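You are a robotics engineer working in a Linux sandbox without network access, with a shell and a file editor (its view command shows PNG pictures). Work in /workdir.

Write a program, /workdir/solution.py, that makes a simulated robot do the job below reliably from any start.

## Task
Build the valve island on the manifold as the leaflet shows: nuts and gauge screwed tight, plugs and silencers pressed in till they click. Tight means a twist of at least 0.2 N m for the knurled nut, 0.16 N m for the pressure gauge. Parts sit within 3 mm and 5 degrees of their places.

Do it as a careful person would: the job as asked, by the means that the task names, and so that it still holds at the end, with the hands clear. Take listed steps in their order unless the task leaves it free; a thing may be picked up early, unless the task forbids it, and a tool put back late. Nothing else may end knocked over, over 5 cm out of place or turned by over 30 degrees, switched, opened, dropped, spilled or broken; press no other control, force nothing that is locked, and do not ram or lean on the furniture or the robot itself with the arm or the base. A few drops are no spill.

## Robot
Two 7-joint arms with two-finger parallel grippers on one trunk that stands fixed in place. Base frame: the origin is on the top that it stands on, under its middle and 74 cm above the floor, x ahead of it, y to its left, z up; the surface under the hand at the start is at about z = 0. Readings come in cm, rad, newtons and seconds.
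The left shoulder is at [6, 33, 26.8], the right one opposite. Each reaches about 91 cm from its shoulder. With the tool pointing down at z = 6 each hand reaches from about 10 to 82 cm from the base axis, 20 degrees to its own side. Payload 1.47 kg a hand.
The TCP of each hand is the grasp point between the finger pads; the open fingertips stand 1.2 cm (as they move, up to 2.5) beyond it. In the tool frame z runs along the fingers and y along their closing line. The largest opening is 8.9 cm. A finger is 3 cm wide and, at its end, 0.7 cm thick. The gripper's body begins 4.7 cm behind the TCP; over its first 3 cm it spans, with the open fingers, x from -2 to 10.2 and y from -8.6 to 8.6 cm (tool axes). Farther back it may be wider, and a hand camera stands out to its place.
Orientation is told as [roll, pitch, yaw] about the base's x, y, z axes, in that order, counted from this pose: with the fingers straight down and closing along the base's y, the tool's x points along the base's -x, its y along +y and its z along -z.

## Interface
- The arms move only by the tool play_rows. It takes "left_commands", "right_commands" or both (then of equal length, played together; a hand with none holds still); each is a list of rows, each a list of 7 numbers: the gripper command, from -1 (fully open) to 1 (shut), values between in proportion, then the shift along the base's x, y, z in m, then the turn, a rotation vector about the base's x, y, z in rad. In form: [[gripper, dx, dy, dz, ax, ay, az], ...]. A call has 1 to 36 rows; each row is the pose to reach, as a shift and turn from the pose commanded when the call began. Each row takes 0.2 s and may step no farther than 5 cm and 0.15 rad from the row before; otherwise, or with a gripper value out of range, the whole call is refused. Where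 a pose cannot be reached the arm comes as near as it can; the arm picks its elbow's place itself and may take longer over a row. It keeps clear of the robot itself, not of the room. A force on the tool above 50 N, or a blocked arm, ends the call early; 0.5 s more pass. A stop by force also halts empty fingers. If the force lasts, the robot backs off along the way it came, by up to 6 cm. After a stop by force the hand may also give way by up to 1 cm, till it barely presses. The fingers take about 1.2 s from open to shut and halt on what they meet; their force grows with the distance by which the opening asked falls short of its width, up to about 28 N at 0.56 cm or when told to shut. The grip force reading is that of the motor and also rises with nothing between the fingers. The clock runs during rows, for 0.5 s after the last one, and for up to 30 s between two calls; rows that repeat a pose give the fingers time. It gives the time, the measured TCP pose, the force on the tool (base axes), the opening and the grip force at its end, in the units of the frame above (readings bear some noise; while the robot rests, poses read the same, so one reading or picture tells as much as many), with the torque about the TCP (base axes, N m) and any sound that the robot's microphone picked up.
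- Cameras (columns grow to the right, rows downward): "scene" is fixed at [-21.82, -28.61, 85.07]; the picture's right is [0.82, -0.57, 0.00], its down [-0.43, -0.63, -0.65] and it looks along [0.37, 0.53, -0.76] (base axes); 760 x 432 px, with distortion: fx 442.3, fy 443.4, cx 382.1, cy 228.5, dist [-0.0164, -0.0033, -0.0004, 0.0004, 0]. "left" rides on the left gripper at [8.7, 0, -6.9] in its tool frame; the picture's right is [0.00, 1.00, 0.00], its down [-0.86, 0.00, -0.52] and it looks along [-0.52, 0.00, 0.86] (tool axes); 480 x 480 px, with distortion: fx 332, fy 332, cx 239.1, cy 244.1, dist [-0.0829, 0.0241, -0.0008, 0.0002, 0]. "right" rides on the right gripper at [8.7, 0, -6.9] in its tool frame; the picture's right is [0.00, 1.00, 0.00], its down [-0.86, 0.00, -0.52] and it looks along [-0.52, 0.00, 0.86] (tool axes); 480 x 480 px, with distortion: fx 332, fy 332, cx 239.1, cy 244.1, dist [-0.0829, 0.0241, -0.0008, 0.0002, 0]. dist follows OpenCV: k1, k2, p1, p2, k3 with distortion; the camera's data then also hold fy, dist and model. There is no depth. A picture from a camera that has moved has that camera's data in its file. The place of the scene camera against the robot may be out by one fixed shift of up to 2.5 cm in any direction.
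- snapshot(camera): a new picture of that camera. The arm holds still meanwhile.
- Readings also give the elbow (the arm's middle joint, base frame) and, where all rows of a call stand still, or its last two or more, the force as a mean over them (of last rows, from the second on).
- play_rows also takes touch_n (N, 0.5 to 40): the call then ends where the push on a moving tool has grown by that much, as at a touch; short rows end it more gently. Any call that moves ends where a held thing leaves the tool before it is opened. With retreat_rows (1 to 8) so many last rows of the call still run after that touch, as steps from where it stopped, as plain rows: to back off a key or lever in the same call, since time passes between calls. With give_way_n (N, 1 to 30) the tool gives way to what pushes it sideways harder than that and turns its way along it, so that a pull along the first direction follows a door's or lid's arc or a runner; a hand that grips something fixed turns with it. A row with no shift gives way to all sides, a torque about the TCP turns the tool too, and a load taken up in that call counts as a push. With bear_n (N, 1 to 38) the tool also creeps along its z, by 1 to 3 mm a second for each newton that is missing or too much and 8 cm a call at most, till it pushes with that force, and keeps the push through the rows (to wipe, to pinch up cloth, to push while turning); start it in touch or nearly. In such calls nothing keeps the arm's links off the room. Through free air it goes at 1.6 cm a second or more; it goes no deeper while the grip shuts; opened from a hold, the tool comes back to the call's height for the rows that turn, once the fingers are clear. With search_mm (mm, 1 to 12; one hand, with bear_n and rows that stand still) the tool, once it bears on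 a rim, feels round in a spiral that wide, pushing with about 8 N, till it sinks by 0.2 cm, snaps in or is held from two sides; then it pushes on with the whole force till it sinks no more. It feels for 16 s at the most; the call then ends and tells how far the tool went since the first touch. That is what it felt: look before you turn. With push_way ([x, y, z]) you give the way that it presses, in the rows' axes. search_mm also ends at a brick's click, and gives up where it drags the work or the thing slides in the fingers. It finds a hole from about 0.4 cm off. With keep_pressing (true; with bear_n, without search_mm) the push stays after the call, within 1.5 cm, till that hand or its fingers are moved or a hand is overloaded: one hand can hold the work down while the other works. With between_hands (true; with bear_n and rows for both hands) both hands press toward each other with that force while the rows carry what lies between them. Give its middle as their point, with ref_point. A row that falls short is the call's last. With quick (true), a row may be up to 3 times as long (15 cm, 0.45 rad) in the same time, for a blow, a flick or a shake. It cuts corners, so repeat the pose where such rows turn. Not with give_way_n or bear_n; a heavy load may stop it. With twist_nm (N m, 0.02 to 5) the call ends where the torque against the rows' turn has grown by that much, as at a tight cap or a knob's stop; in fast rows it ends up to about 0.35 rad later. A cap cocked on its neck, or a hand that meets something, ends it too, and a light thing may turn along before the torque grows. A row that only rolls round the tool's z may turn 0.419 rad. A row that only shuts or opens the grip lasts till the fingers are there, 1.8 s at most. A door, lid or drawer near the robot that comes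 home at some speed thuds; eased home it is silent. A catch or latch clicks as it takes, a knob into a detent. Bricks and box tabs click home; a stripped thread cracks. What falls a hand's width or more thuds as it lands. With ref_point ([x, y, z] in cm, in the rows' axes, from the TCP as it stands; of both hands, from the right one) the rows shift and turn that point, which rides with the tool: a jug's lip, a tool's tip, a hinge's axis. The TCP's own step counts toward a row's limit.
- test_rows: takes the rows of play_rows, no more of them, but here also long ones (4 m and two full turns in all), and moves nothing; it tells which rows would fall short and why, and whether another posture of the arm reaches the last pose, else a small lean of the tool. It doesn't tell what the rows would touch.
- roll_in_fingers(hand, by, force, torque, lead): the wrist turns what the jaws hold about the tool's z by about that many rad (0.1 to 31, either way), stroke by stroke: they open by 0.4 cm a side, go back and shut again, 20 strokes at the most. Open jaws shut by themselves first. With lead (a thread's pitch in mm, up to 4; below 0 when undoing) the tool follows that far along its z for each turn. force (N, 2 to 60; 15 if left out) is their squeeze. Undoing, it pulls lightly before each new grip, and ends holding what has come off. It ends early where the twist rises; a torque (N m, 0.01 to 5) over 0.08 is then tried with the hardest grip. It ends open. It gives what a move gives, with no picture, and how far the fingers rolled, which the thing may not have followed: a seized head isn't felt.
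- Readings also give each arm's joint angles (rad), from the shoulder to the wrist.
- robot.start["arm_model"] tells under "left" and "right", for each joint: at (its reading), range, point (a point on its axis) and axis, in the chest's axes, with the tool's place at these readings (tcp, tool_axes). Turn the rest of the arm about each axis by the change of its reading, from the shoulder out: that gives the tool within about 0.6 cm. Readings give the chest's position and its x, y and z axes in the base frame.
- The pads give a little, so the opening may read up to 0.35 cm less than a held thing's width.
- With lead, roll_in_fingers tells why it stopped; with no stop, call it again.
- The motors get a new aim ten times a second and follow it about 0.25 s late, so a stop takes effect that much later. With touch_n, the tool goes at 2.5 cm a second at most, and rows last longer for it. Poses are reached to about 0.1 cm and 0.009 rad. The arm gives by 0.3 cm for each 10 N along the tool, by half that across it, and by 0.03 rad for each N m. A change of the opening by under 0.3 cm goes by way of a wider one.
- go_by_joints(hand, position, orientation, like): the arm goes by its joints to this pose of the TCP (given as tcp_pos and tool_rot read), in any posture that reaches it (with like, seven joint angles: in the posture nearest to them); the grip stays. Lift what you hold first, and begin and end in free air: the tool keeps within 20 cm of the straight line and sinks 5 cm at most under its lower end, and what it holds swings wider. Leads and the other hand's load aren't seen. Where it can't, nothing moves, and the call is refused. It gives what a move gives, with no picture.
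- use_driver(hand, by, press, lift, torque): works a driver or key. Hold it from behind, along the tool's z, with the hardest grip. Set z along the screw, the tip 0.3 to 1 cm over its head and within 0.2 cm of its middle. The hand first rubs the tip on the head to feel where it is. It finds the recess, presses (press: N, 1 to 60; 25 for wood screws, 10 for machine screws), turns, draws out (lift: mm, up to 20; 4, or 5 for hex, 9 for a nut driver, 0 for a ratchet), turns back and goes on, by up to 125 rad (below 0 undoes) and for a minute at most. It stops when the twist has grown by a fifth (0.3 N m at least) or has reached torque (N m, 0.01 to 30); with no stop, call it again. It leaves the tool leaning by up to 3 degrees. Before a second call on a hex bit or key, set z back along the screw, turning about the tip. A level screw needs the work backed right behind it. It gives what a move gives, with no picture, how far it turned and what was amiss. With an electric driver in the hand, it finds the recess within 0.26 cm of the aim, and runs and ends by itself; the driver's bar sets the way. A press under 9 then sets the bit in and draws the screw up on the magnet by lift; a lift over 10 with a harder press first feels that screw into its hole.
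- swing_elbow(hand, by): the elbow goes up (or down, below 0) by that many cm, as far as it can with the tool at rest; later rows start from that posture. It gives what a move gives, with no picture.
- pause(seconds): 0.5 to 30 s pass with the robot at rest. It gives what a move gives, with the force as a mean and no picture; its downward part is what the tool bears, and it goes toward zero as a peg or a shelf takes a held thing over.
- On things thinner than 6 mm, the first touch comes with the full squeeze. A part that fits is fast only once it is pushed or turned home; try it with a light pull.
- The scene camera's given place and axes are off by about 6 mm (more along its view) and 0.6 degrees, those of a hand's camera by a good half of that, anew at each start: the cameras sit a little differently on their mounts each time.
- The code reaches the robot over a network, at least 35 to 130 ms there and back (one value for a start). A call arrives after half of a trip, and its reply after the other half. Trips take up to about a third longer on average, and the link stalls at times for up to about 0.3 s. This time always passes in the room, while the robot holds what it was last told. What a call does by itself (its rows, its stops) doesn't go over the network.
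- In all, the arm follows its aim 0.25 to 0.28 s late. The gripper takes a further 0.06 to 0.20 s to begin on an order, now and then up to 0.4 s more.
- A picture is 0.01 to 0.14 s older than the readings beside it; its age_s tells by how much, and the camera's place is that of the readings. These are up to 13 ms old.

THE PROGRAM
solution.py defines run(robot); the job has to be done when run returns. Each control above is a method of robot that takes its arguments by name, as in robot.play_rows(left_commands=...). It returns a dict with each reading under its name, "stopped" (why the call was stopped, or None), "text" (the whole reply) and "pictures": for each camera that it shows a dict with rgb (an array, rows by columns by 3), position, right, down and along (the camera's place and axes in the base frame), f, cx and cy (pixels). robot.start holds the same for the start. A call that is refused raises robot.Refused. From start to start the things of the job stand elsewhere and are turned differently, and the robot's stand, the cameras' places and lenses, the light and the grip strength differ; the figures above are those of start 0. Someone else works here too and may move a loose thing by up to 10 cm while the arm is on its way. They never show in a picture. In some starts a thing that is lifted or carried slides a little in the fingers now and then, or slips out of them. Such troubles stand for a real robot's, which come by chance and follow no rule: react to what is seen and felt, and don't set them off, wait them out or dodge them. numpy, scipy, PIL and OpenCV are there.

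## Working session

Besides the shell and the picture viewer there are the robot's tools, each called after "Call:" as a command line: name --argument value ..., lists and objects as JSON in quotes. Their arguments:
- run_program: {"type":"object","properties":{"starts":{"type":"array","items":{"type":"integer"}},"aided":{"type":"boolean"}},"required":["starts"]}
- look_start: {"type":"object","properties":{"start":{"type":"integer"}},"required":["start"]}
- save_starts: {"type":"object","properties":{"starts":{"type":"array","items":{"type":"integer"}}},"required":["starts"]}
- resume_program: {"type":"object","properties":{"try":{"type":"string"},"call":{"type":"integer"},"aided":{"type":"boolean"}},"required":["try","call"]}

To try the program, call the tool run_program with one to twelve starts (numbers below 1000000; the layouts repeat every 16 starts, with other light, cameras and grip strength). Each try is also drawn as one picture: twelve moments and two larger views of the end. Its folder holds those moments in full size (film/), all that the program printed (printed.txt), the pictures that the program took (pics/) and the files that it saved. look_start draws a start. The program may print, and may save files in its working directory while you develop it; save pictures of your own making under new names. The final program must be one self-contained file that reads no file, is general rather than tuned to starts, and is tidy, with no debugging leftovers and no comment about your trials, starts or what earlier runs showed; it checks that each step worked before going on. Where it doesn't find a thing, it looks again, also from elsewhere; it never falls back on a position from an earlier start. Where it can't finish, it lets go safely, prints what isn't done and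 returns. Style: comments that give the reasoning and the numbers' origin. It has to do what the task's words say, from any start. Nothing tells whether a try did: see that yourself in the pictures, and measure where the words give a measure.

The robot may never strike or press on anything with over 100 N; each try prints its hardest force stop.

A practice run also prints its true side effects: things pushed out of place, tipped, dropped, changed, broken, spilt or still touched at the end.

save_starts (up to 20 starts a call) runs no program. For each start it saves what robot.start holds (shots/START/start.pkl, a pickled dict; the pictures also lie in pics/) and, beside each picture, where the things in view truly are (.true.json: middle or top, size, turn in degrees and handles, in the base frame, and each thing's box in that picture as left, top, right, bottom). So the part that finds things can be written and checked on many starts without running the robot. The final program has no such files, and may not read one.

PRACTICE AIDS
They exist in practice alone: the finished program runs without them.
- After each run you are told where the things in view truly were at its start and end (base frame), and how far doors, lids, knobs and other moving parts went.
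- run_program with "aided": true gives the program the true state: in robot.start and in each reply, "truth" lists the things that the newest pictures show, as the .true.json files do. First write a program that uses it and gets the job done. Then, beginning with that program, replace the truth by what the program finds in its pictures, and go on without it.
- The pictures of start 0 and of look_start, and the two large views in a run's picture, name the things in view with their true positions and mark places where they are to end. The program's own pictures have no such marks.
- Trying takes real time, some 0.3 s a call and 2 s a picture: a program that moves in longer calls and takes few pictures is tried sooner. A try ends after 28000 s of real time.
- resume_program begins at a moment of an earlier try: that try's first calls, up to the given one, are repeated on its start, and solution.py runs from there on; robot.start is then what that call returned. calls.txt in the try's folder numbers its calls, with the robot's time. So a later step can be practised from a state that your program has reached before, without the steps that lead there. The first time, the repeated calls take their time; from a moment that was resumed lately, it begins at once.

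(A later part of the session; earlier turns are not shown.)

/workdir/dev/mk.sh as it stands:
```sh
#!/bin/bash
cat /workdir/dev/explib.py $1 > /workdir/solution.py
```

Call:
run_program --starts '[0]' --aided true

```text
start 0: the program ran to its end; ended at 19 s after 21 calls; force stops 0; side effects: none; picture: runs/002_start0/film.png
truly, at the start (base frame, cm): blue lift valve middle [34.8, 36.2, 1.8], turned -104.0 degrees; black coil middle [31.2, 46.7, 1.4], turned 67.0 degrees; gold stroke valve middle [33.1, 24.6, 1.8], turned -4.0 degrees; black coil middle [40.6, 49.0, 1.4], turned -51.0 degrees; black coil middle [28.0, 65.0, 1.4], turned 53.0 degrees; knurled nut middle [26.2, -1.6, 2.8], turned -76.0 degrees; grey plug middle [8.9, 8.0, 1.6], turned -60.0 degrees; knurled nut middle [19.1, -5.4, 2.8], turned -67.0 degrees; grey plug middle [10.8, -18.4, 1.6], turned 100.0 degrees; knurled nut middle [21.7, -10.3, 2.8], turned -104.0 degrees; grey plug middle [29.0, 11.6, 1.6], turned 61.0 degrees; knurled nut middle [28.4, -10.9, 2.8], turned -122.0 degrees; grey plug middle [40.9, -6.0, 1.6], turned 156.0 degrees; white silencer middle [48.5, -7.5, 2.3], turned 4.0 degrees; white silencer middle [28.8, 26.0, 2.3], turned 18.0 degrees; pressure gauge middle [36.5, 14.1, 2.0], turned 19.0 degrees
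truly, at the end (base frame, cm): blue lift valve middle [34.8, 36.2, 1.8], turned -104.0 degrees; black coil middle [31.2, 46.7, 1.4], turned 67.0 degrees; gold stroke valve middle [33.1, 24.6, 1.8], turned -4.0 degrees; black coil middle [40.6, 49.0, 1.4], turned -51.0 degrees; black coil middle [28.0, 65.0, 1.4], turned 53.0 degrees; knurled nut middle [26.2, -1.6, 2.8], turned -76.0 degrees; grey plug middle [8.9, 8.0, 1.6], turned -60.0 degrees; knurled nut middle [19.1, -5.4, 2.8], turned -67.0 degrees; grey plug middle [10.8, -18.4, 1.6], turned 100.0 degrees; knurled nut middle [21.7, -10.3, 2.8], turned -104.0 degrees; grey plug middle [29.0, 11.6, 1.6], turned 61.0 degrees; knurled nut middle [28.4, -10.9, 2.8], turned -122.0 degrees; grey plug middle [40.9, -6.0, 1.6], turned 156.0 degrees; white silencer middle [48.5, -7.5, 2.3], turned 4.0 degrees; white silencer middle [28.8, 26.0, 2.3], turned 18.0 degrees; pressure gauge middle [36.5, 14.1, 2.0], turned 19.0 degrees
79]
chest axes: [[1.0, 0.0, 0.0], [0.0, 1.0, 0.0], [0.0, 0.0, 1.0]]
dict_keys(['stopped', 'text', 'time', 'left_tcp_pos', 'left_tool_rot', 'left_ft_force', 'left_torque', 'left_opening', 'left_grip_force', 'left_joint angles', 'left_elbow', 'right_tcp_pos', 'right_tool_rot', 'right_ft_force', 'right_torque', 'right_opening', 'right_grip_force', 'right_joint angles', 'right_elbow', "left joints allow a turn about the tool's z of", 'chest position', 'chest axes', 'truth', 'pictures'])
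 t 4.1 right [38.14, 17.82, 32.17] [0.002, -0.347, -0.003] F [-0.4, 0.2, -0.8] T [-0.01, -0.02, -0.01] op 8.88 gf 0.1 stop None []
 t 5.4 right [45.04, 18.24, 26.87] [-0.002, -0.353, 0.0] F [0.2, -0.3, 0.4] T [0.06, 0.02, 0.02] op 8.88 gf 0.1 stop None []
 t 6.8 right [44.75, 26.96, 27.02] [-0.003, -0.349, 0.003] F [0.1, -0.6, 0.2] T [-0.04, -0.02, -0.02] op 8.88 gf 0.1 stop None []
 t 9.3 right [45.02, 9.17, 26.78] [-0.002, -0.349, 0.003] F [0.6, 0.5, -0.2] T [-0.01, -0.02, -0.01] op 8.88 gf 0.1 stop None []
 t 10.7 right [40.05, 8.86, 15.99] [0.0, -0.351, 0.0] F [0.3, -0.4, -0.2] T [-0.02, 0.01, 0.0] op 8.88 gf 0.0 stop None []
 t 12.8 right [40.15, 17.84, 16.04] [0.007, -0.353, -0.002] F [0.2, 0.7, 0.1] T [-0.03, 0.01, 0.0] op 8.88 gf 0.1 stop None []
 t 14.2 right [39.74, 27.01, 16.09] [-0.002, -0.347, -0.002] F [0.2, 0.2, -0.2] T [0.03, 0.01, 0.0] op 8.88 gf 0.0 stop None []
 t 15.9 right [26.68, 21.21, 23.61] [0.004, -0.061, 0.0] F [0.2, 0.0, 0.4] T [0.01, 0.0, -0.01] op 8.88 gf 0.1 stop None []
 t 17.4 right [21.93, 12.15, 13.95] [-0.002, 0.005, 0.0] F [-0.5, 0.1, -0.2] T [-0.02, 0.02, 0.01] op 8.88 gf 0.0 stop None []
 t 19.1 right [25.84, -6.16, 14.07] [0.0, 0.004, 0.0] F [1.3, -0.2, 0.4] T [0.04, 0.03, -0.01] op 8.88 gf 0.0 stop None []
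time: 19.1
left_tcp_pos: [30.01, 59.82, 34.97]
left_tool_rot: [0.0, 0.0, 0.0]
left_ft_force: [0.9, 0.3, -1.2]
left_torque: [0.0, 0.03, -0.01]
left_opening: 8.9
left_grip_force: 0.0
left_joint angles: [-0.771, -0.398, -0.056, 2.082, -0.021, 1.457, 2.323]
left_elbow: [0.95, 28.77, 55.66]
right_tcp_pos: [25.84, -6.16, 14.07]
right_tool_rot: [0.0, 0.004, 0.0]
right_ft_force: [1.3, -0.2, 0.4]
right_torque: [0.04, 0.03, -0.01]
right_opening: 8.88
right_grip_force: 0.0
right_joint angles: [0.792, -0.337, 0.141, 2.646, 0.066, 0.833, -2.26]
right_elbow: [2.15, -35.62, 56.24]
right joints allow a turn about the tool's z of: [6.109, -0.873]
chest position: [-0.0, -0.0, 26.79]
chest axes: [[1.0, -0.0001, 0.0], [0.0001, 1.0, 0.0], [0.0, 0.0, 1.0]]
```

```bash
cd /workdir; ls runs/002_start0 runs/002_start0/pics; cat runs/002_start0/calls.txt; head -c 6000 runs/002_start0/printed.txt | tail -c 3200
```

```text
runs/002_start0:
calls.txt
film
film.png
pics
printed.txt
solution.py

runs/002_start0/pics:
000_left.json
000_left.png
000_right.json
000_right.png
000_scene.json
000_scene.png
003_right.json
003_right.png
006_right.json
006_right.png
008_right.json
008_right.png
010_right.json
010_right.png
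013_right.json
013_right.png
015_right.json
015_right.png
017_right.json
017_right.png
020_right.json
020_right.png
022_right.json
022_right.png
024_right.json
024_right.png
1 2.2 s play_rows
2 4.1 s play_rows
3 4.2 s snapshot
4 5.4 s play_rows
5 5.5 s snapshot
6 6.8 s play_rows
7 6.9 s snapshot
8 9.3 s play_rows
9 9.3 s snapshot
10 10.7 s play_rows
11 10.8 s snapshot
12 12.8 s play_rows
13 12.9 s snapshot
14 14.2 s play_rows
15 14.3 s snapshot
16 15.9 s play_rows
17 16.0 s snapshot
18 17.4 s play_rows
19 17.5 s snapshot
20 19.1 s play_rows
21 19.2 s snapshot
0.01, 0.01] op 8.9 gf 0.0 stop None []
time: 2.2
left_tcp_pos: [29.95, 59.88, 35.06]
left_tool_rot: [0.0, 0.0, 0.0]
left_ft_force: [0.1, 0.5, -0.4]
left_torque: [0.02, -0.01, 0.01]
left_opening: 8.9
left_grip_force: 0.0
left_joint angles: [-0.771, -0.4, -0.056, 2.08, -0.023, 1.459, 2.321]
left_elbow: [1.11, 28.54, 55.78]
right_tcp_pos: [38.46, 7.37, 36.02]
right_tool_rot: [0.0, 0.0, 0.0]
right_ft_force: [0.9, 0.1, -0.2]
right_torque: [0.02, -0.02, 0.0]
right_opening: 8.88
right_grip_force: 0.1
right_joint angles: [0.829, 0.15, 0.072, 1.48, -0.01, 1.511, -2.241]
right_elbow: [12.26, -25.72, 54.95]
left joints allow a turn about the tool's z of: [6.283, -0.873]
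chest position: [-0.0, -0.0, 26.79]
chest axes: [[1.0, 0.0, 0.0], [0.0, 1.0, 0.0], [0.0, 0.0, 1.0]]
dict_keys(['stopped', 'text', 'time', 'left_tcp_pos', 'left_tool_rot', 'left_ft_force', 'left_torque', 'left_opening', 'left_grip_force', 'left_joint angles', 'left_elbow', 'right_tcp_pos', 'right_tool_rot', 'right_ft_force', 'right_torque', 'right_opening', 'right_grip_force', 'right_joint angles', 'right_elbow', "left joints allow a turn about the tool's z of", 'chest position', 'chest axes', 'truth', 'pictures'])
 t 4.1 right [38.14, 17.82, 32.17] [0.002, -0.347, -0.003] F [-0.4, 0.2, -0.8] T [-0.01, -0.02, -0.01] op 8.88 gf 0.1 stop None []
 t 5.4 right [45.04, 18.24, 26.87] [-0.002, -0.353, 0.0] F [0.2, -0.3, 0.4] T [0.06, 0.02, 0.02] op 8.88 gf 0.1 stop None []
 t 6.8 right [44.75, 26.96, 27.02] [-0.003, -0.349, 0.003] F [0.1, -0.6, 0.2] T [-0.04, -0.02, -0.02] op 8.88 gf 0.1 stop None []
 t 9.3 right [45.02, 9.17, 26.78] [-0.002, -0.349, 0.003] F [0.6, 0.5, -0.2] T [-0.01, -0.02, -0.01] op 8.88 gf 0.1 stop None []
 t 10.7 right [40.05, 8.86, 15.99] [0.0, -0.351, 0.0] F [0.3, -0.4, -0.2] T [-0.02, 0.01, 0.0] op 8.88 gf 0.0 stop None []
 t 12.8 right [40.15, 17.84, 16.04] [0.007, -0.353, -0.002] F [0.2, 0.7, 0.1] T [-0.03, 0.01, 0.0] op 8.88 gf 0.1 stop None []
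 t 14.2 right [39.74, 27.01, 16.09] [-0.002, -0.347, -0.002] F [0.2, 0.2, -0.2] T [0.03, 0.01, 0.0] op 8.88 gf 0.0 stop None []
 t 15.9 right [26.68, 21.21, 23.61] [0.004, -0.061, 0.0] F [0.2, 0.0, 0.4] T [0.01, 0.0, -0.01] op 8.88 gf 0.1 stop None []
 t 17.4 right [21.93, 12.15, 13.95] [-0.002, 0.005, 0.0] F [-0.5, 0.1, -0.2] T [-0.02, 0.02, 0.01] op 8.88 gf 0.0 stop None []
 t 19.1 right [25.84, -6.16, 14.07] [0.0, 0.004, 0.0] F [1.3, -0.2, 0.4] T [0.04, 0.03, -0.01] op 8.88 gf 0.0 stop None []
time: 19.1
left_tcp_pos: [30.01, 59.82, 34.97]
left_tool_rot: [0.0, 0.0, 0.0]
left_ft_force: [0.9, 0.3, -1.2]
left_torque: [0.0, 0.03, -0.01]
left_opening: 8.9
left_grip_force: 0.0
left_joint angles: [-0.771, -0.398, -0.056, 2.082, -0.021, 1.457, 2.323]
left_elbow: [0.95, 28.77, 55.66]
right_tcp_pos: [25.84, -6.16, 14.07]
right_tool_rot: [0.0, 0.004, 0.0]
right_ft_force: [1.3, -0.2, 0.4]
right_torque: [0.04, 0.03, -0.01]
right_opening: 8.88
right_grip_force: 0.0
right_joint angles: [0.792, -0.337, 0.141, 2.646, 0.066, 0.833, -2.26]
right_elbow: [2.15, -35.62, 56.24]
right joints allow a turn about the tool's z of: [6.109, -0.873]
chest position: [-0.0, -0.0, 26.79]
chest axes: [[1.0, -0.0001, 0.0], [0.0001, 1.0, 0.0], [0.0, 0.0, 1.0]]
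```

View /workdir/runs/002_start0/film.png

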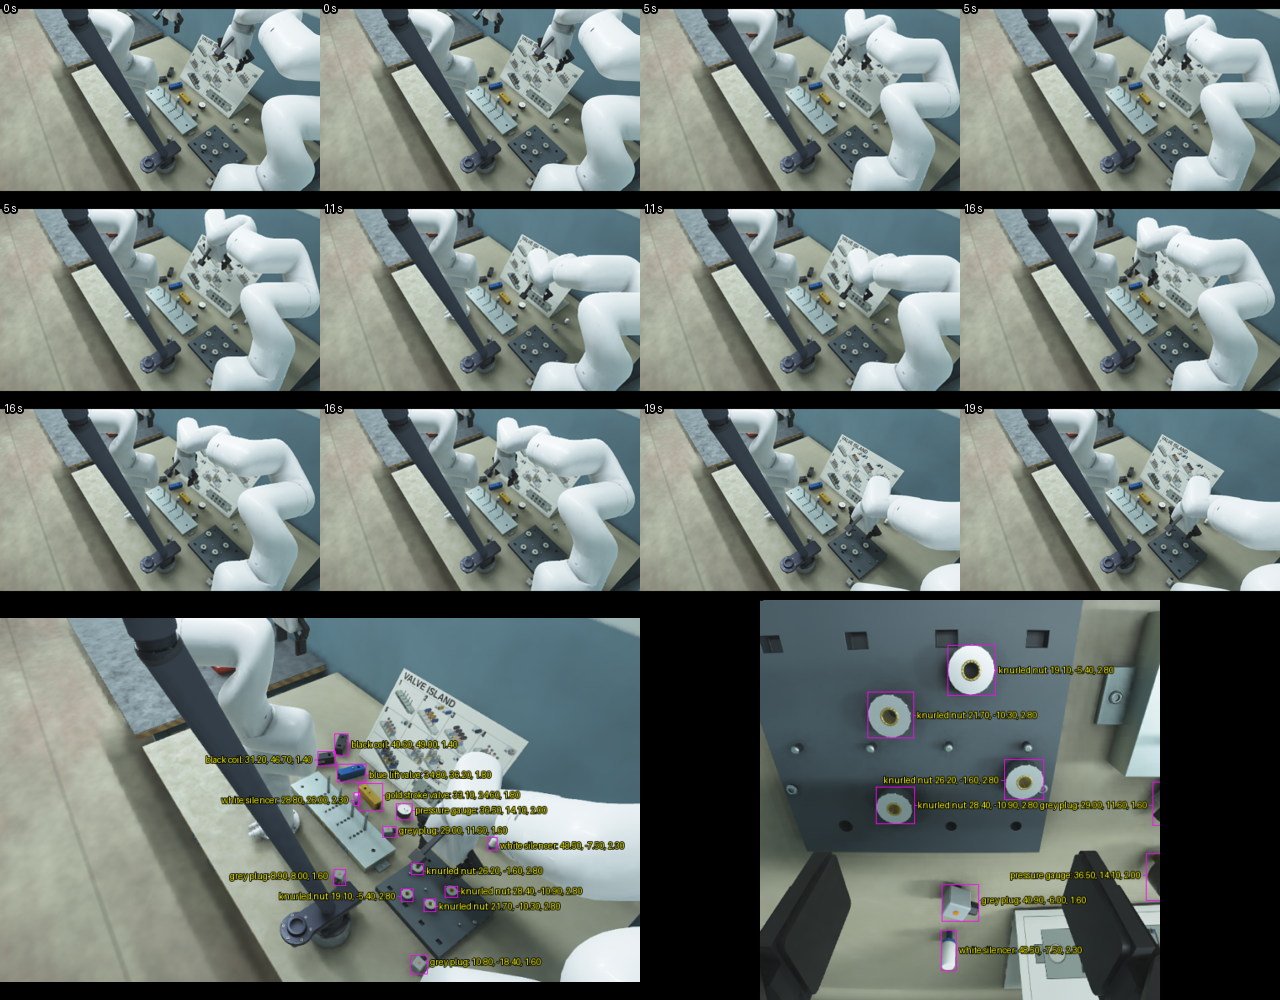

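```bash
cd /workdir; cat > dev/mont.py <<'EOF'
import sys,cv2,numpy as np
# usage: mont.py out cols scale rot files...
out,cols,sc,rot=sys.argv[1],int(sys.argv[2]),float(sys.argv[3]),int(sys.argv[4])
ims=[]
for f in sys.argv[5:]:
    im=cv2.imread(f)
    if rot: im=im[::-1,::-1].copy()
    im=cv2.resize(im,None,fx=sc,fy=sc,interpolation=cv2.INTER_CUBIC if sc>1 else cv2.INTER_AREA)
    cv2.putText(im,f.split('/')[-1][:-4],(3,14),0,0.5,(0,255,255),1)
    ims.append(im)
H=max(i.shape[0] for i in ims);W=max(i.shape[1] for i in ims)
ims=[cv2.copyMakeBorder(i,0,H-i.shape[0],0,W-i.shape[1],0) for i in ims]
while len(ims)%cols: ims.append(ims[0]*0)
cv2.imwrite(out,np.vstack([np.hstack(ims[i:i+cols]) for i in range(0,len(ims),cols)]))
EOF
P=runs/002_start0/pics; python3 dev/mont.py /tmp/a.png 2 1.6 1 $P/003_right.png $P/006_right.png $P/008_right.png $P/010_right.png;  python3 dev/mont.py /tmp/b.png 2 1.6 1 $P/013_right.png $P/015_right.png $P/020_right.png $P/022_right.png
```

```text
(no output)
```

View /tmp/a.png

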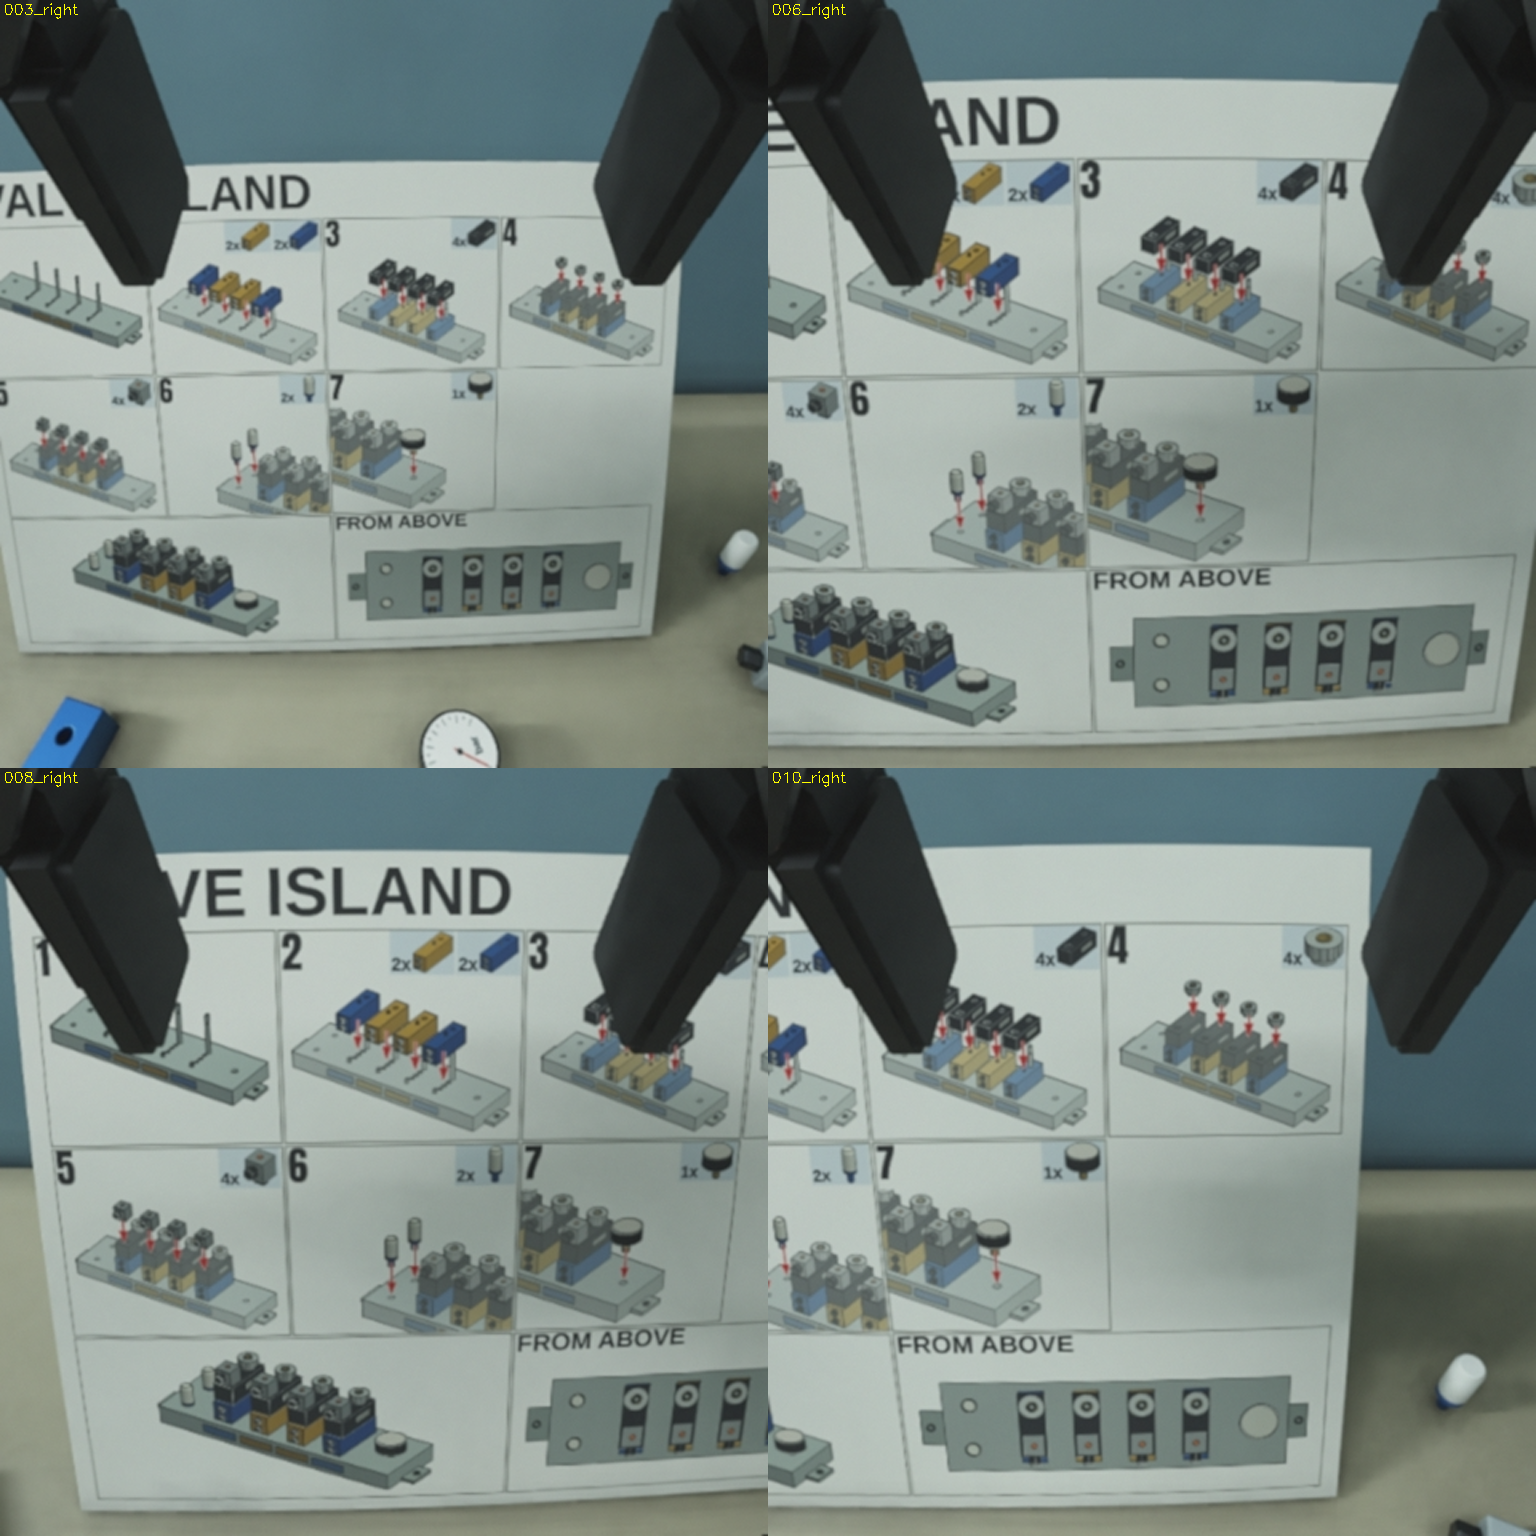

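View /tmp/b.png

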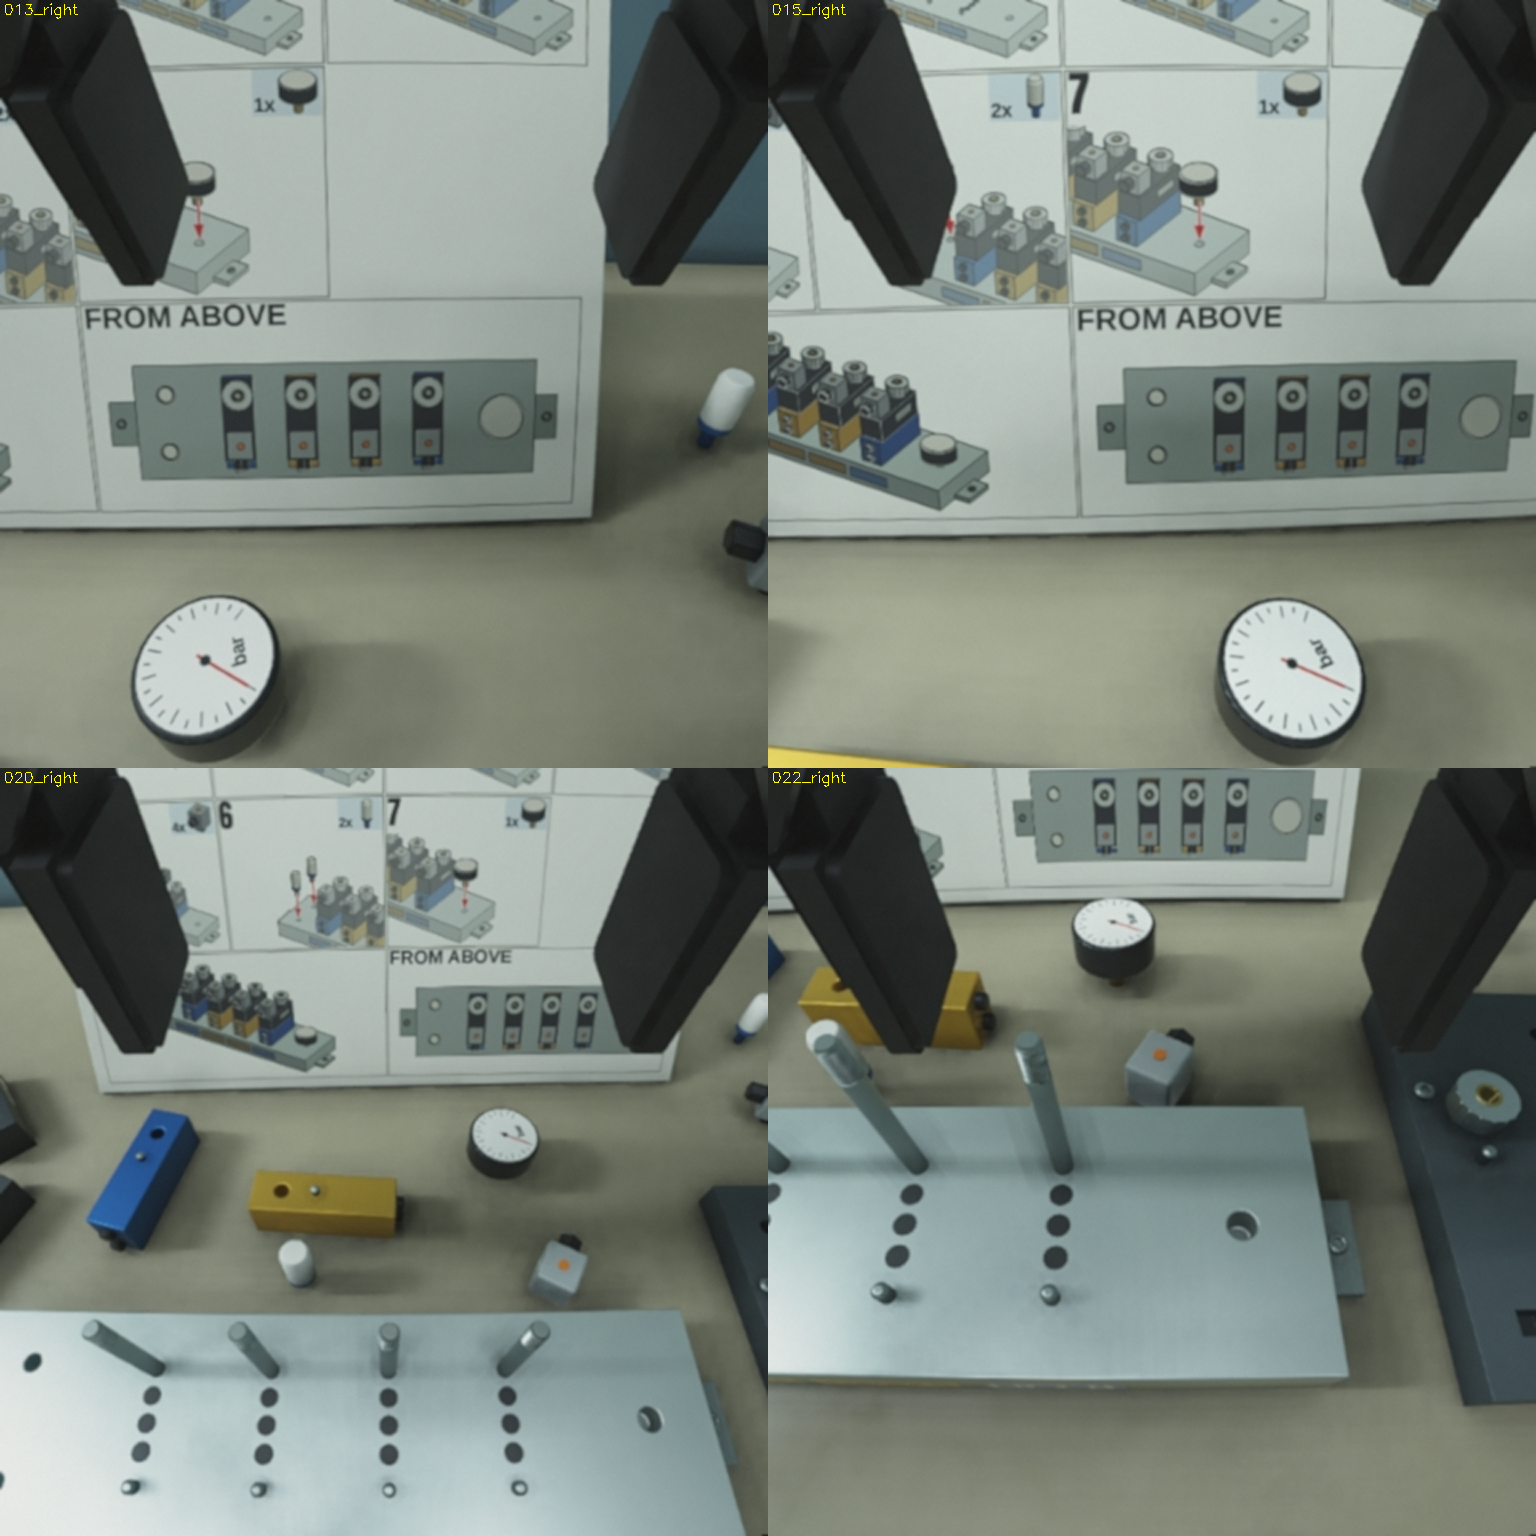

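```bash
cd /workdir && cat > dev/explib.py <<'EOF'
import numpy as np, pickle, math, time
from scipy.spatial.transform import Rotation as Rot
R0=np.diag([-1.,1,-1])
def rpy(r,p,y): return Rot.from_euler('xyz',[r,p,y]).as_matrix()@R0
def torpy(R): return [float(v) for v in Rot.from_matrix(R@R0).as_euler('xyz')]
CP=np.array([8.75,0,-6.93]); CA=np.array([-0.517,0,0.856])
class X:
    def __init__(s,robot):
        s.r=robot; s.last=robot.start; s.g={'left':-1,'right':-1}; s.n=0; s.log=[]; s.t0=time.time()
    def pose(s,h):
        return np.array(s.last[h+'_tcp_pos'],float), rpy(*s.last[h+'_tool_rot'])
    def show(s,h,tag='',text=False):
        L=s.last
        extra=[l for l in L['text'].split('\n') if not l.startswith(('time','left_','right_','chest','left joints','right joints'))]
        print(tag,'t',L['time'],h[0],L[h+'_tcp_pos'],L[h+'_tool_rot'],'F',L[h+'_ft_force'],'T',L[h+'_torque'],'op',L[h+'_opening'],'gf',L[h+'_grip_force'],'stop',L['stopped'],extra or '')
    def rows(s,h,pos,R,step=4.0,astep=0.14,hold=0):
        p0,Ra=s.pose(h)
        pos=p0 if pos is None else np.array(pos,float)
        R=Ra if R is None else R
        d=pos-p0; rv=Rot.from_matrix(R@Ra.T).as_rotvec()
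        n=max(1,math.ceil(np.linalg.norm(d)/step),math.ceil(np.linalg.norm(rv)/astep))
        rows=[[s.g[h],*(d*(i+1)/n/100),*(rv*(i+1)/n)] for i in range(n)]
        rows+= [rows[-1]]*hold
        return [[float(v) for v in r] for r in rows]
    def move(s,h,pos=None,R=None,g=None,step=4.0,astep=0.14,hold=1,tag='',quiet=False,**kw):
        if g is not None: s.g[h]=g
        s.last=s.r.play_rows(**{h+'_commands':s.rows(h,pos,R,step,astep,hold)},**kw)
        if not quiet: s.show(h,tag)
        return s.last
    def rel(s,h,d=(0,0,0),rv=(0,0,0),g=None,n=1,hold=1,tag='',**kw):
        if g is not None: s.g[h]=g
        d=np.array(d,float);rv=np.array(rv,float)
        rows=[[s.g[h],*(d*(i+1)/n/100),*(rv*(i+1)/n)] for i in range(n)]
        rows+=[rows[-1]]*hold
        s.last=s.r.play_rows(**{h+'_commands':[[float(v) for v in r] for r in rows]},**kw)
        s.show(h,tag); return s.last
    def grip(s,h,width=None,tag='grip'):
        g=1 if width is None else 1-2*width/8.9
        return s.rel(h,g=g,hold=1,tag=tag)
    def jgo(s,h,pos,R,like=None,tag='jgo'):
        kw={} if like is None else {'like':[float(v) for v in like]}
        try:
            s.last=s.r.go_by_joints(hand=h,position=[float(v) for v in pos],orientation=torpy(R),**kw); s.show(h,tag); print('   q',s.last[h+'_joint angles']); return True
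        except s.r.Refused as e:
            print(tag,'refused',e); return False
    def snap(s,c,name=''):
        L=s.r.snapshot(camera=c)
        d={k:v for k,v in L.items() if k!='text'}; d['name']=name; d['cam']=c
        pickle.dump(d,open('s%03d_%s.pkl'%(s.n,name),'wb')); s.n+=1
        return L
    def aim(s,target,dist,yaw,pitch,roll=0):
        R=rpy(roll,pitch,yaw)
        return np.array(target,float)-R@(CP+CA*dist),R
EOF
cat > dev/e2.py <<'EOF'
def run(robot):
    x=X(robot)
    x.move('left',[30,62,35])
    h='right'
    T=[21,18,3]
    for tg,dist,yaw,pitch in [((21,18,3),30,0,0.3),((21,18,3),26,0.7,0.2),((21,18,3),26,1.4,0.0),((21,18,3),26,2.2,0.2),((21,18,3),26,2.9,0.0),((21,18,3),27,1.9,0.5),((21,18,3),26,-0.5,0.1),
                ((21,12,3),21,0,0.1),((21,22,3),21,0,0.1)]:
        p,R=x.aim(tg,dist,yaw,pitch); x.move(h,p,R,hold=2); x.snap(h,'man')
    # hand pictures: left hand seen by right camera
    x.move(h,[35,-5,30],rpy(0,0,0))
    x.move(h,[35,-2,30],rpy(0,0,math.pi/2))
    x.move(h,[35,-2,25],rpy(0,-0.8,math.pi/2))
    x.move('left',[35,24,22],rpy(0,0,0.6))
    for yaw in (0.6,1.57,3.14):
        x.move('left',[35,24,22],rpy(0,0,yaw))
        for w in (8.9,2.6):
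            x.grip('left',w); x.snap(h,'hand')
    x.grip('left',0.0); x.snap(h,'hand'); x.snap('left','shut')
    print(time.time()-x.t0)
EOF
dev/mk.sh dev/e2.py
```

```text
(no output)
```

Call:
run_program --starts '[0]' --aided true

```text
start 0: the program ran to its end; ended at 40 s after 41 calls; force stops 0; side effects: none; picture: runs/003_start0/film.png
truly, at the start (base frame, cm): blue lift valve middle [34.8, 36.2, 1.8], turned -104.0 degrees; black coil middle [31.2, 46.7, 1.4], turned 67.0 degrees; gold stroke valve middle [33.1, 24.6, 1.8], turned -4.0 degrees; black coil middle [40.6, 49.0, 1.4], turned -51.0 degrees; black coil middle [28.0, 65.0, 1.4], turned 53.0 degrees; knurled nut middle [26.2, -1.6, 2.8], turned -76.0 degrees; grey plug middle [8.9, 8.0, 1.6], turned -60.0 degrees; knurled nut middle [19.1, -5.4, 2.8], turned -67.0 degrees; grey plug middle [10.8, -18.4, 1.6], turned 100.0 degrees; knurled nut middle [21.7, -10.3, 2.8], turned -104.0 degrees; grey plug middle [29.0, 11.6, 1.6], turned 61.0 degrees; knurled nut middle [28.4, -10.9, 2.8], turned -122.0 degrees; grey plug middle [40.9, -6.0, 1.6], turned 156.0 degrees; white silencer middle [48.5, -7.5, 2.3], turned 4.0 degrees; white silencer middle [28.8, 26.0, 2.3], turned 18.0 degrees; pressure gauge middle [36.5, 14.1, 2.0], turned 19.0 degrees
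truly, at the end (base frame, cm): blue lift valve middle [34.8, 36.2, 1.8], turned -104.0 degrees; black coil middle [31.2, 46.7, 1.4], turned 67.0 degrees; gold stroke valve middle [33.1, 24.6, 1.8], turned -4.0 degrees; black coil middle [15.7, 49.9, 1.4], turned -26.0 degrees; gold stroke valve middle [13.2, 71.2, 1.8], turned 139.0 degrees; black coil middle [40.6, 49.0, 1.4], turned -51.0 degrees; black coil middle [28.0, 65.0, 1.4], turned 53.0 degrees; knurled nut middle [26.2, -1.6, 2.8], turned -76.0 degrees; grey plug middle [8.9, 8.0, 1.6], turned -60.0 degrees; knurled nut middle [19.1, -5.4, 2.8], turned -67.0 degrees; grey plug middle [10.8, -18.4, 1.6], turned 100.0 degrees; knurled nut middle [21.7, -10.3, 2.8], turned -104.0 degrees; grey plug middle [29.0, 11.6, 1.6], turned 61.0 degrees; knurled nut middle [28.4, -10.9, 2.8], turned -122.0 degrees; grey plug middle [40.9, -6.0, 1.6], turned 156.0 degrees; white silencer middle [48.5, -7.5, 2.3], turned 4.0 degrees
0.0 stop None ['the right upper arm leant on something, up to 10 N', 'hardest press of base, trunk or arm so far: 42 N', 'stops so far: 2']
 t 25.3 l [34.99, 23.91, 22.06] [0.002, 0.002, 0.599] F [-0.3, 0.0, 0.6] T [0.01, 0.0, 0.02] op 8.9 gf 0.0 stop None ['the right upper arm leant on something, up to 5 N', 'hardest press of base, trunk or arm so far: 42 N', 'stops so far: 2']
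grip t 26.3 l [34.99, 23.91, 22.05] [0.002, 0.003, 0.599] F [0.4, 1.1, -0.3] T [-0.02, 0.03, 0.03] op 8.9 gf 0.0 stop None ['hardest press of base, trunk or arm so far: 42 N', 'stops so far: 2']
grip t 28.4 l [34.96, 23.96, 22.1] [-0.007, 0.0, 0.6] F [0.2, 0.0, 0.8] T [-0.01, -0.01, 0.01] op 2.59 gf 0.1 stop None ['hardest press of base, trunk or arm so far: 42 N', 'stops so far: 2']
 t 29.3 l [35.02, 23.91, 22.02] [0.001, -0.002, 0.662] F [-0.2, 0.1, 0.0] T [0.02, -0.03, -0.02] op 2.59 gf 0.0 stop None ["left hand out of reach, approached as far as the arm can: row 1 (row 1: the arm would meet the robot's body; short by 0.0 cm and 0.07 rad)", 'hardest press of base, trunk or arm so far: 42 N', 'stops so far: 2']
grip t 31.1 l [35.0, 23.93, 22.07] [-0.002, -0.002, 0.662] F [-0.2, -0.4, 0.2] T [0.01, 0.01, 0.0] op 8.9 gf 0.1 stop None ['hardest press of base, trunk or arm so far: 42 N', 'stops so far: 2']
grip t 33.0 l [35.0, 23.93, 22.06] [-0.002, -0.002, 0.662] F [0.4, -0.4, 0.2] T [0.02, -0.03, -0.06] op 2.58 gf 0.1 stop None ['hardest press of base, trunk or arm so far: 42 N', 'stops so far: 2']
 t 34.3 l [34.96, 24.11, 22.25] [-0.005, 0.002, 0.929] F [-0.5, 0.5, -0.3] T [0.01, 0.03, 0.01] op 2.58 gf 0.2 stop None ['left hand out of reach, approached as far as the arm can: row 3 (row 3: joint 2, 7 at its end (1 is at the shoulder); short by 0.2 cm and 0.14 rad)', 'the right upper arm leant on something, up to 6 N', 'hardest press of base, trunk or arm so far: 42 N', 'stops so far: 2']
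grip t 36.2 l [34.96, 24.1, 22.24] [-0.003, 0.004, 0.929] F [-0.8, -0.5, 0.7] T [-0.01, -0.01, -0.03] op 8.89 gf 0.0 stop None ['hardest press of base, trunk or arm so far: 42 N', 'stops so far: 2']
grip t 38.3 l [34.96, 24.1, 22.23] [-0.003, 0.004, 0.929] F [-0.1, 0.5, 0.6] T [0.02, 0.02, 0.03] op 2.6 gf 0.0 stop None ['hardest press of base, trunk or arm so far: 42 N', 'stops so far: 2']
grip t 39.8 l [34.96, 24.1, 22.23] [-0.003, 0.004, 0.929] F [0.2, 1.2, -0.1] T [0.0, 0.02, 0.01] op 0.0 gf 20.9 stop None ['hardest press of base, trunk or arm so far: 42 N', 'stops so far: 2']
80.62173318862915
```

```bash
cd /workdir; ls runs/003_start0; cut -c1-250 runs/003_start0/printed.txt
```

```text
calls.txt
film
film.png
pics
printed.txt
s000_man.pkl
s001_man.pkl
s002_man.pkl
s003_man.pkl
s004_man.pkl
s005_man.pkl
s006_man.pkl
s007_man.pkl
s008_man.pkl
s009_hand.pkl
s010_hand.pkl
s011_hand.pkl
s012_hand.pkl
s013_hand.pkl
s014_hand.pkl
s015_hand.pkl
s016_shut.pkl
solution.py
 t 2.0 l [29.85, 62.06, 35.06] [0.0, 0.0, 0.0] F [0.0, 0.4, -0.5] T [0.03, -0.01, 0.01] op 8.9 gf 0.0 stop None 
 t 4.4 r [20.3, 17.91, 23.03] [-0.002, 0.3, -0.003] F [-0.4, 0.2, -0.8] T [-0.03, -0.02, 0.02] op 8.88 gf 0.0 stop None 
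 t 6.0 r [19.84, 17.46, 20.41] [0.007, 0.239, 0.433] F [0.9, -0.4, 0.3] T [-0.03, 0.0, 0.01] op 8.88 gf 0.0 stop None ['right hand out of reach, approached as far as the arm can: row 5 (row 5: the arm would meet the other arm; short by 0.9 cm and 0.1
 t 6.9 r [19.85, 17.46, 20.42] [0.007, 0.239, 0.44] F [0.1, -0.7, 0.5] T [-0.03, -0.01, -0.02] op 8.88 gf 0.1 stop None ['right hand out of reach, approached as far as the arm can: row 1 (row 1: the arm would meet the other arm; short by 0.6 cm and 0
 t 7.8 r [19.86, 17.46, 20.41] [0.007, 0.239, 0.44] F [0.1, 0.8, 0.3] T [0.02, 0.02, -0.01] op 8.88 gf 0.0 stop None ['right hand out of reach, approached as far as the arm can: row 1 (row 1: the arm would meet the other arm; short by 0.2 cm and 0.14
 t 8.9 r [19.86, 17.46, 20.42] [0.007, 0.239, 0.44] F [-0.6, 0.1, 0.2] T [0.0, -0.01, 0.03] op 8.88 gf 0.1 stop None ['right hand out of reach, approached as far as the arm can: row 1 (row 1: the arm would meet the other arm; short by 0.4 cm and 0.14
 t 9.8 r [19.86, 17.46, 20.42] [0.007, 0.239, 0.44] F [0.2, -1.0, 0.8] T [0.0, 0.01, -0.02] op 8.88 gf 0.0 stop None ['right hand out of reach, approached as far as the arm can: row 1 (row 1: the arm would meet the other arm; short by 0.3 cm and 0.14
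 t 11.4 r [18.98, 18.58, 19.49] [-0.009, 0.159, -0.072] F [0.2, 0.8, -0.1] T [-0.01, 0.02, 0.0] op 8.88 gf 0.0 stop None ['right hand out of reach, approached as far as the arm can: row 5 (row 5: the arm would meet the other arm; short by 0.5 cm and 
 t 13.1 r [20.07, 11.95, 14.17] [0.0, 0.1, 0.002] F [-0.3, 0.5, -0.2] T [-0.02, 0.02, 0.03] op 8.88 gf 0.0 stop None 
 t 14.4 r [19.81, 20.49, 14.1] [-0.002, 0.1, 0.002] F [0.0, -0.3, 0.2] T [0.03, 0.03, 0.02] op 8.88 gf 0.1 stop None ['right hand out of reach, approached as far as the arm can: row 3 (row 3: the arm would meet the other arm; short by 1.7 cm and 0.0 
 t 17.2 r [35.23, -5.03, 30.07] [0.004, 0.002, -0.009] F [0.5, -0.5, 0.2] T [-0.02, 0.0, 0.01] op 8.88 gf 0.0 stop None 
 t 20.3 r [35.09, -2.41, 29.93] [-0.002, -0.002, 1.398] F [0.8, 0.3, -1.0] T [0.0, 0.02, -0.01] op 8.88 gf 0.0 stop stopped in row 13 (right hand): the arm was blocked; the commanded pose is now the measured one ['the right upper arm leant on somethi
 t 21.2 r [34.98, -2.31, 29.92] [-0.003, -0.007, 1.401] F [-0.3, -0.5, -0.5] T [0.0, -0.04, 0.01] op 8.88 gf 0.1 stop stopped in row 2 (right hand): the arm was blocked (upper arm on something outside); the commanded pose is now the measured one ['th
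 t 24.3 l [35.02, 24.13, 21.89] [0.002, 0.002, 0.6] F [0.1, 0.2, 0.5] T [0.01, 0.0, 0.0] op 8.9 gf 0.0 stop None ['the right upper arm leant on something, up to 10 N', 'hardest press of base, trunk or arm so far: 42 N', 'stops so far: 2']
 t 25.3 l [34.99, 23.91, 22.06] [0.002, 0.002, 0.599] F [-0.3, 0.0, 0.6] T [0.01, 0.0, 0.02] op 8.9 gf 0.0 stop None ['the right upper arm leant on something, up to 5 N', 'hardest press of base, trunk or arm so far: 42 N', 'stops so far: 2']
grip t 26.3 l [34.99, 23.91, 22.05] [0.002, 0.003, 0.599] F [0.4, 1.1, -0.3] T [-0.02, 0.03, 0.03] op 8.9 gf 0.0 stop None ['hardest press of base, trunk or arm so far: 42 N', 'stops so far: 2']
grip t 28.4 l [34.96, 23.96, 22.1] [-0.007, 0.0, 0.6] F [0.2, 0.0, 0.8] T [-0.01, -0.01, 0.01] op 2.59 gf 0.1 stop None ['hardest press of base, trunk or arm so far: 42 N', 'stops so far: 2']
 t 29.3 l [35.02, 23.91, 22.02] [0.001, -0.002, 0.662] F [-0.2, 0.1, 0.0] T [0.02, -0.03, -0.02] op 2.59 gf 0.0 stop None ["left hand out of reach, approached as far as the arm can: row 1 (row 1: the arm would meet the robot's body; short by 0.0 cm a
grip t 31.1 l [35.0, 23.93, 22.07] [-0.002, -0.002, 0.662] F [-0.2, -0.4, 0.2] T [0.01, 0.01, 0.0] op 8.9 gf 0.1 stop None ['hardest press of base, trunk or arm so far: 42 N', 'stops so far: 2']
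grip t 33.0 l [35.0, 23.93, 22.06] [-0.002, -0.002, 0.662] F [0.4, -0.4, 0.2] T [0.02, -0.03, -0.06] op 2.58 gf 0.1 stop None ['hardest press of base, trunk or arm so far: 42 N', 'stops so far: 2']
 t 34.3 l [34.96, 24.11, 22.25] [-0.005, 0.002, 0.929] F [-0.5, 0.5, -0.3] T [0.01, 0.03, 0.01] op 2.58 gf 0.2 stop None ['left hand out of reach, approached as far as the arm can: row 3 (row 3: joint 2, 7 at its end (1 is at the shoulder); short by 
grip t 36.2 l [34.96, 24.1, 22.24] [-0.003, 0.004, 0.929] F [-0.8, -0.5, 0.7] T [-0.01, -0.01, -0.03] op 8.89 gf 0.0 stop None ['hardest press of base, trunk or arm so far: 42 N', 'stops so far: 2']
grip t 38.3 l [34.96, 24.1, 22.23] [-0.003, 0.004, 0.929] F [-0.1, 0.5, 0.6] T [0.02, 0.02, 0.03] op 2.6 gf 0.0 stop None ['hardest press of base, trunk or arm so far: 42 N', 'stops so far: 2']
grip t 39.8 l [34.96, 24.1, 22.23] [-0.003, 0.004, 0.929] F [0.2, 1.2, -0.1] T [0.0, 0.02, 0.01] op 0.0 gf 20.9 stop None ['hardest press of base, trunk or arm so far: 42 N', 'stops so far: 2']
80.62173318862915
```

View /workdir/runs/003_start0/film.png

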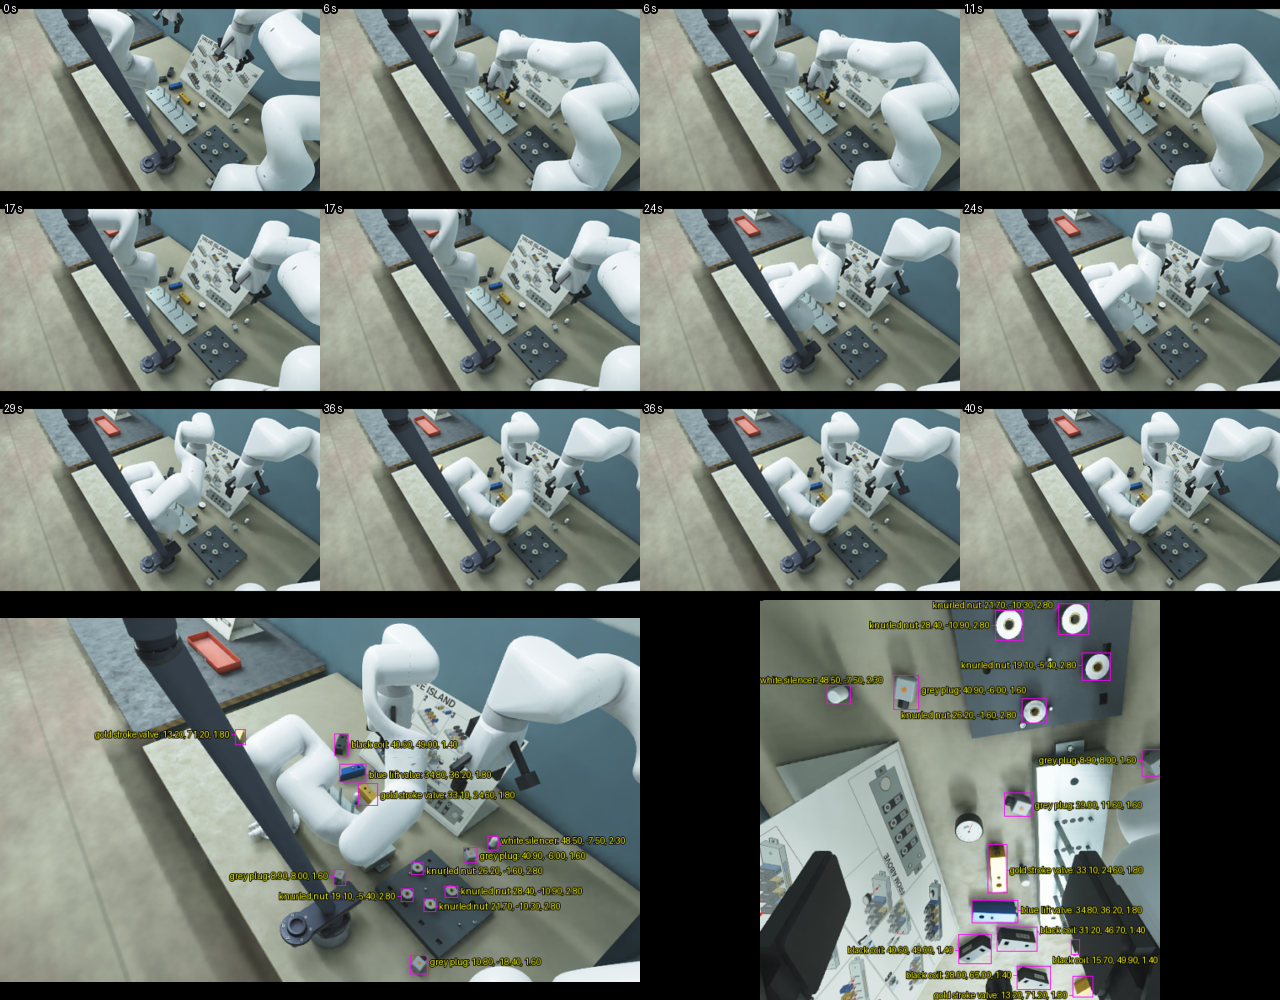

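```bash
cd /workdir; python3 - <<'EOF'
import pickle,glob
for f in sorted(glob.glob('runs/003_start0/s0*.pkl')):
    d=pickle.load(open(f,'rb'))
    print(f[-14:],d.get('right_joint angles'),d.get('right_elbow'),d.get('left_joint angles'),d.get('left_elbow'))
print(d.keys())
EOF
```

```text
0/s000_man.pkl None None None None
0/s001_man.pkl None None None None
0/s002_man.pkl None None None None
0/s003_man.pkl None None None None
0/s004_man.pkl None None None None
0/s005_man.pkl None None None None
0/s006_man.pkl None None None None
0/s007_man.pkl None None None None
0/s008_man.pkl None None None None
/s009_hand.pkl None None None None
/s010_hand.pkl None None None None
/s011_hand.pkl None None None None
/s012_hand.pkl None None None None
/s013_hand.pkl None None None None
/s014_hand.pkl None None None None
/s015_hand.pkl None None None None
/s016_shut.pkl None None None None
dict_keys(['stopped', 'taken', 'truth', 'pictures', 'name', 'cam'])
```

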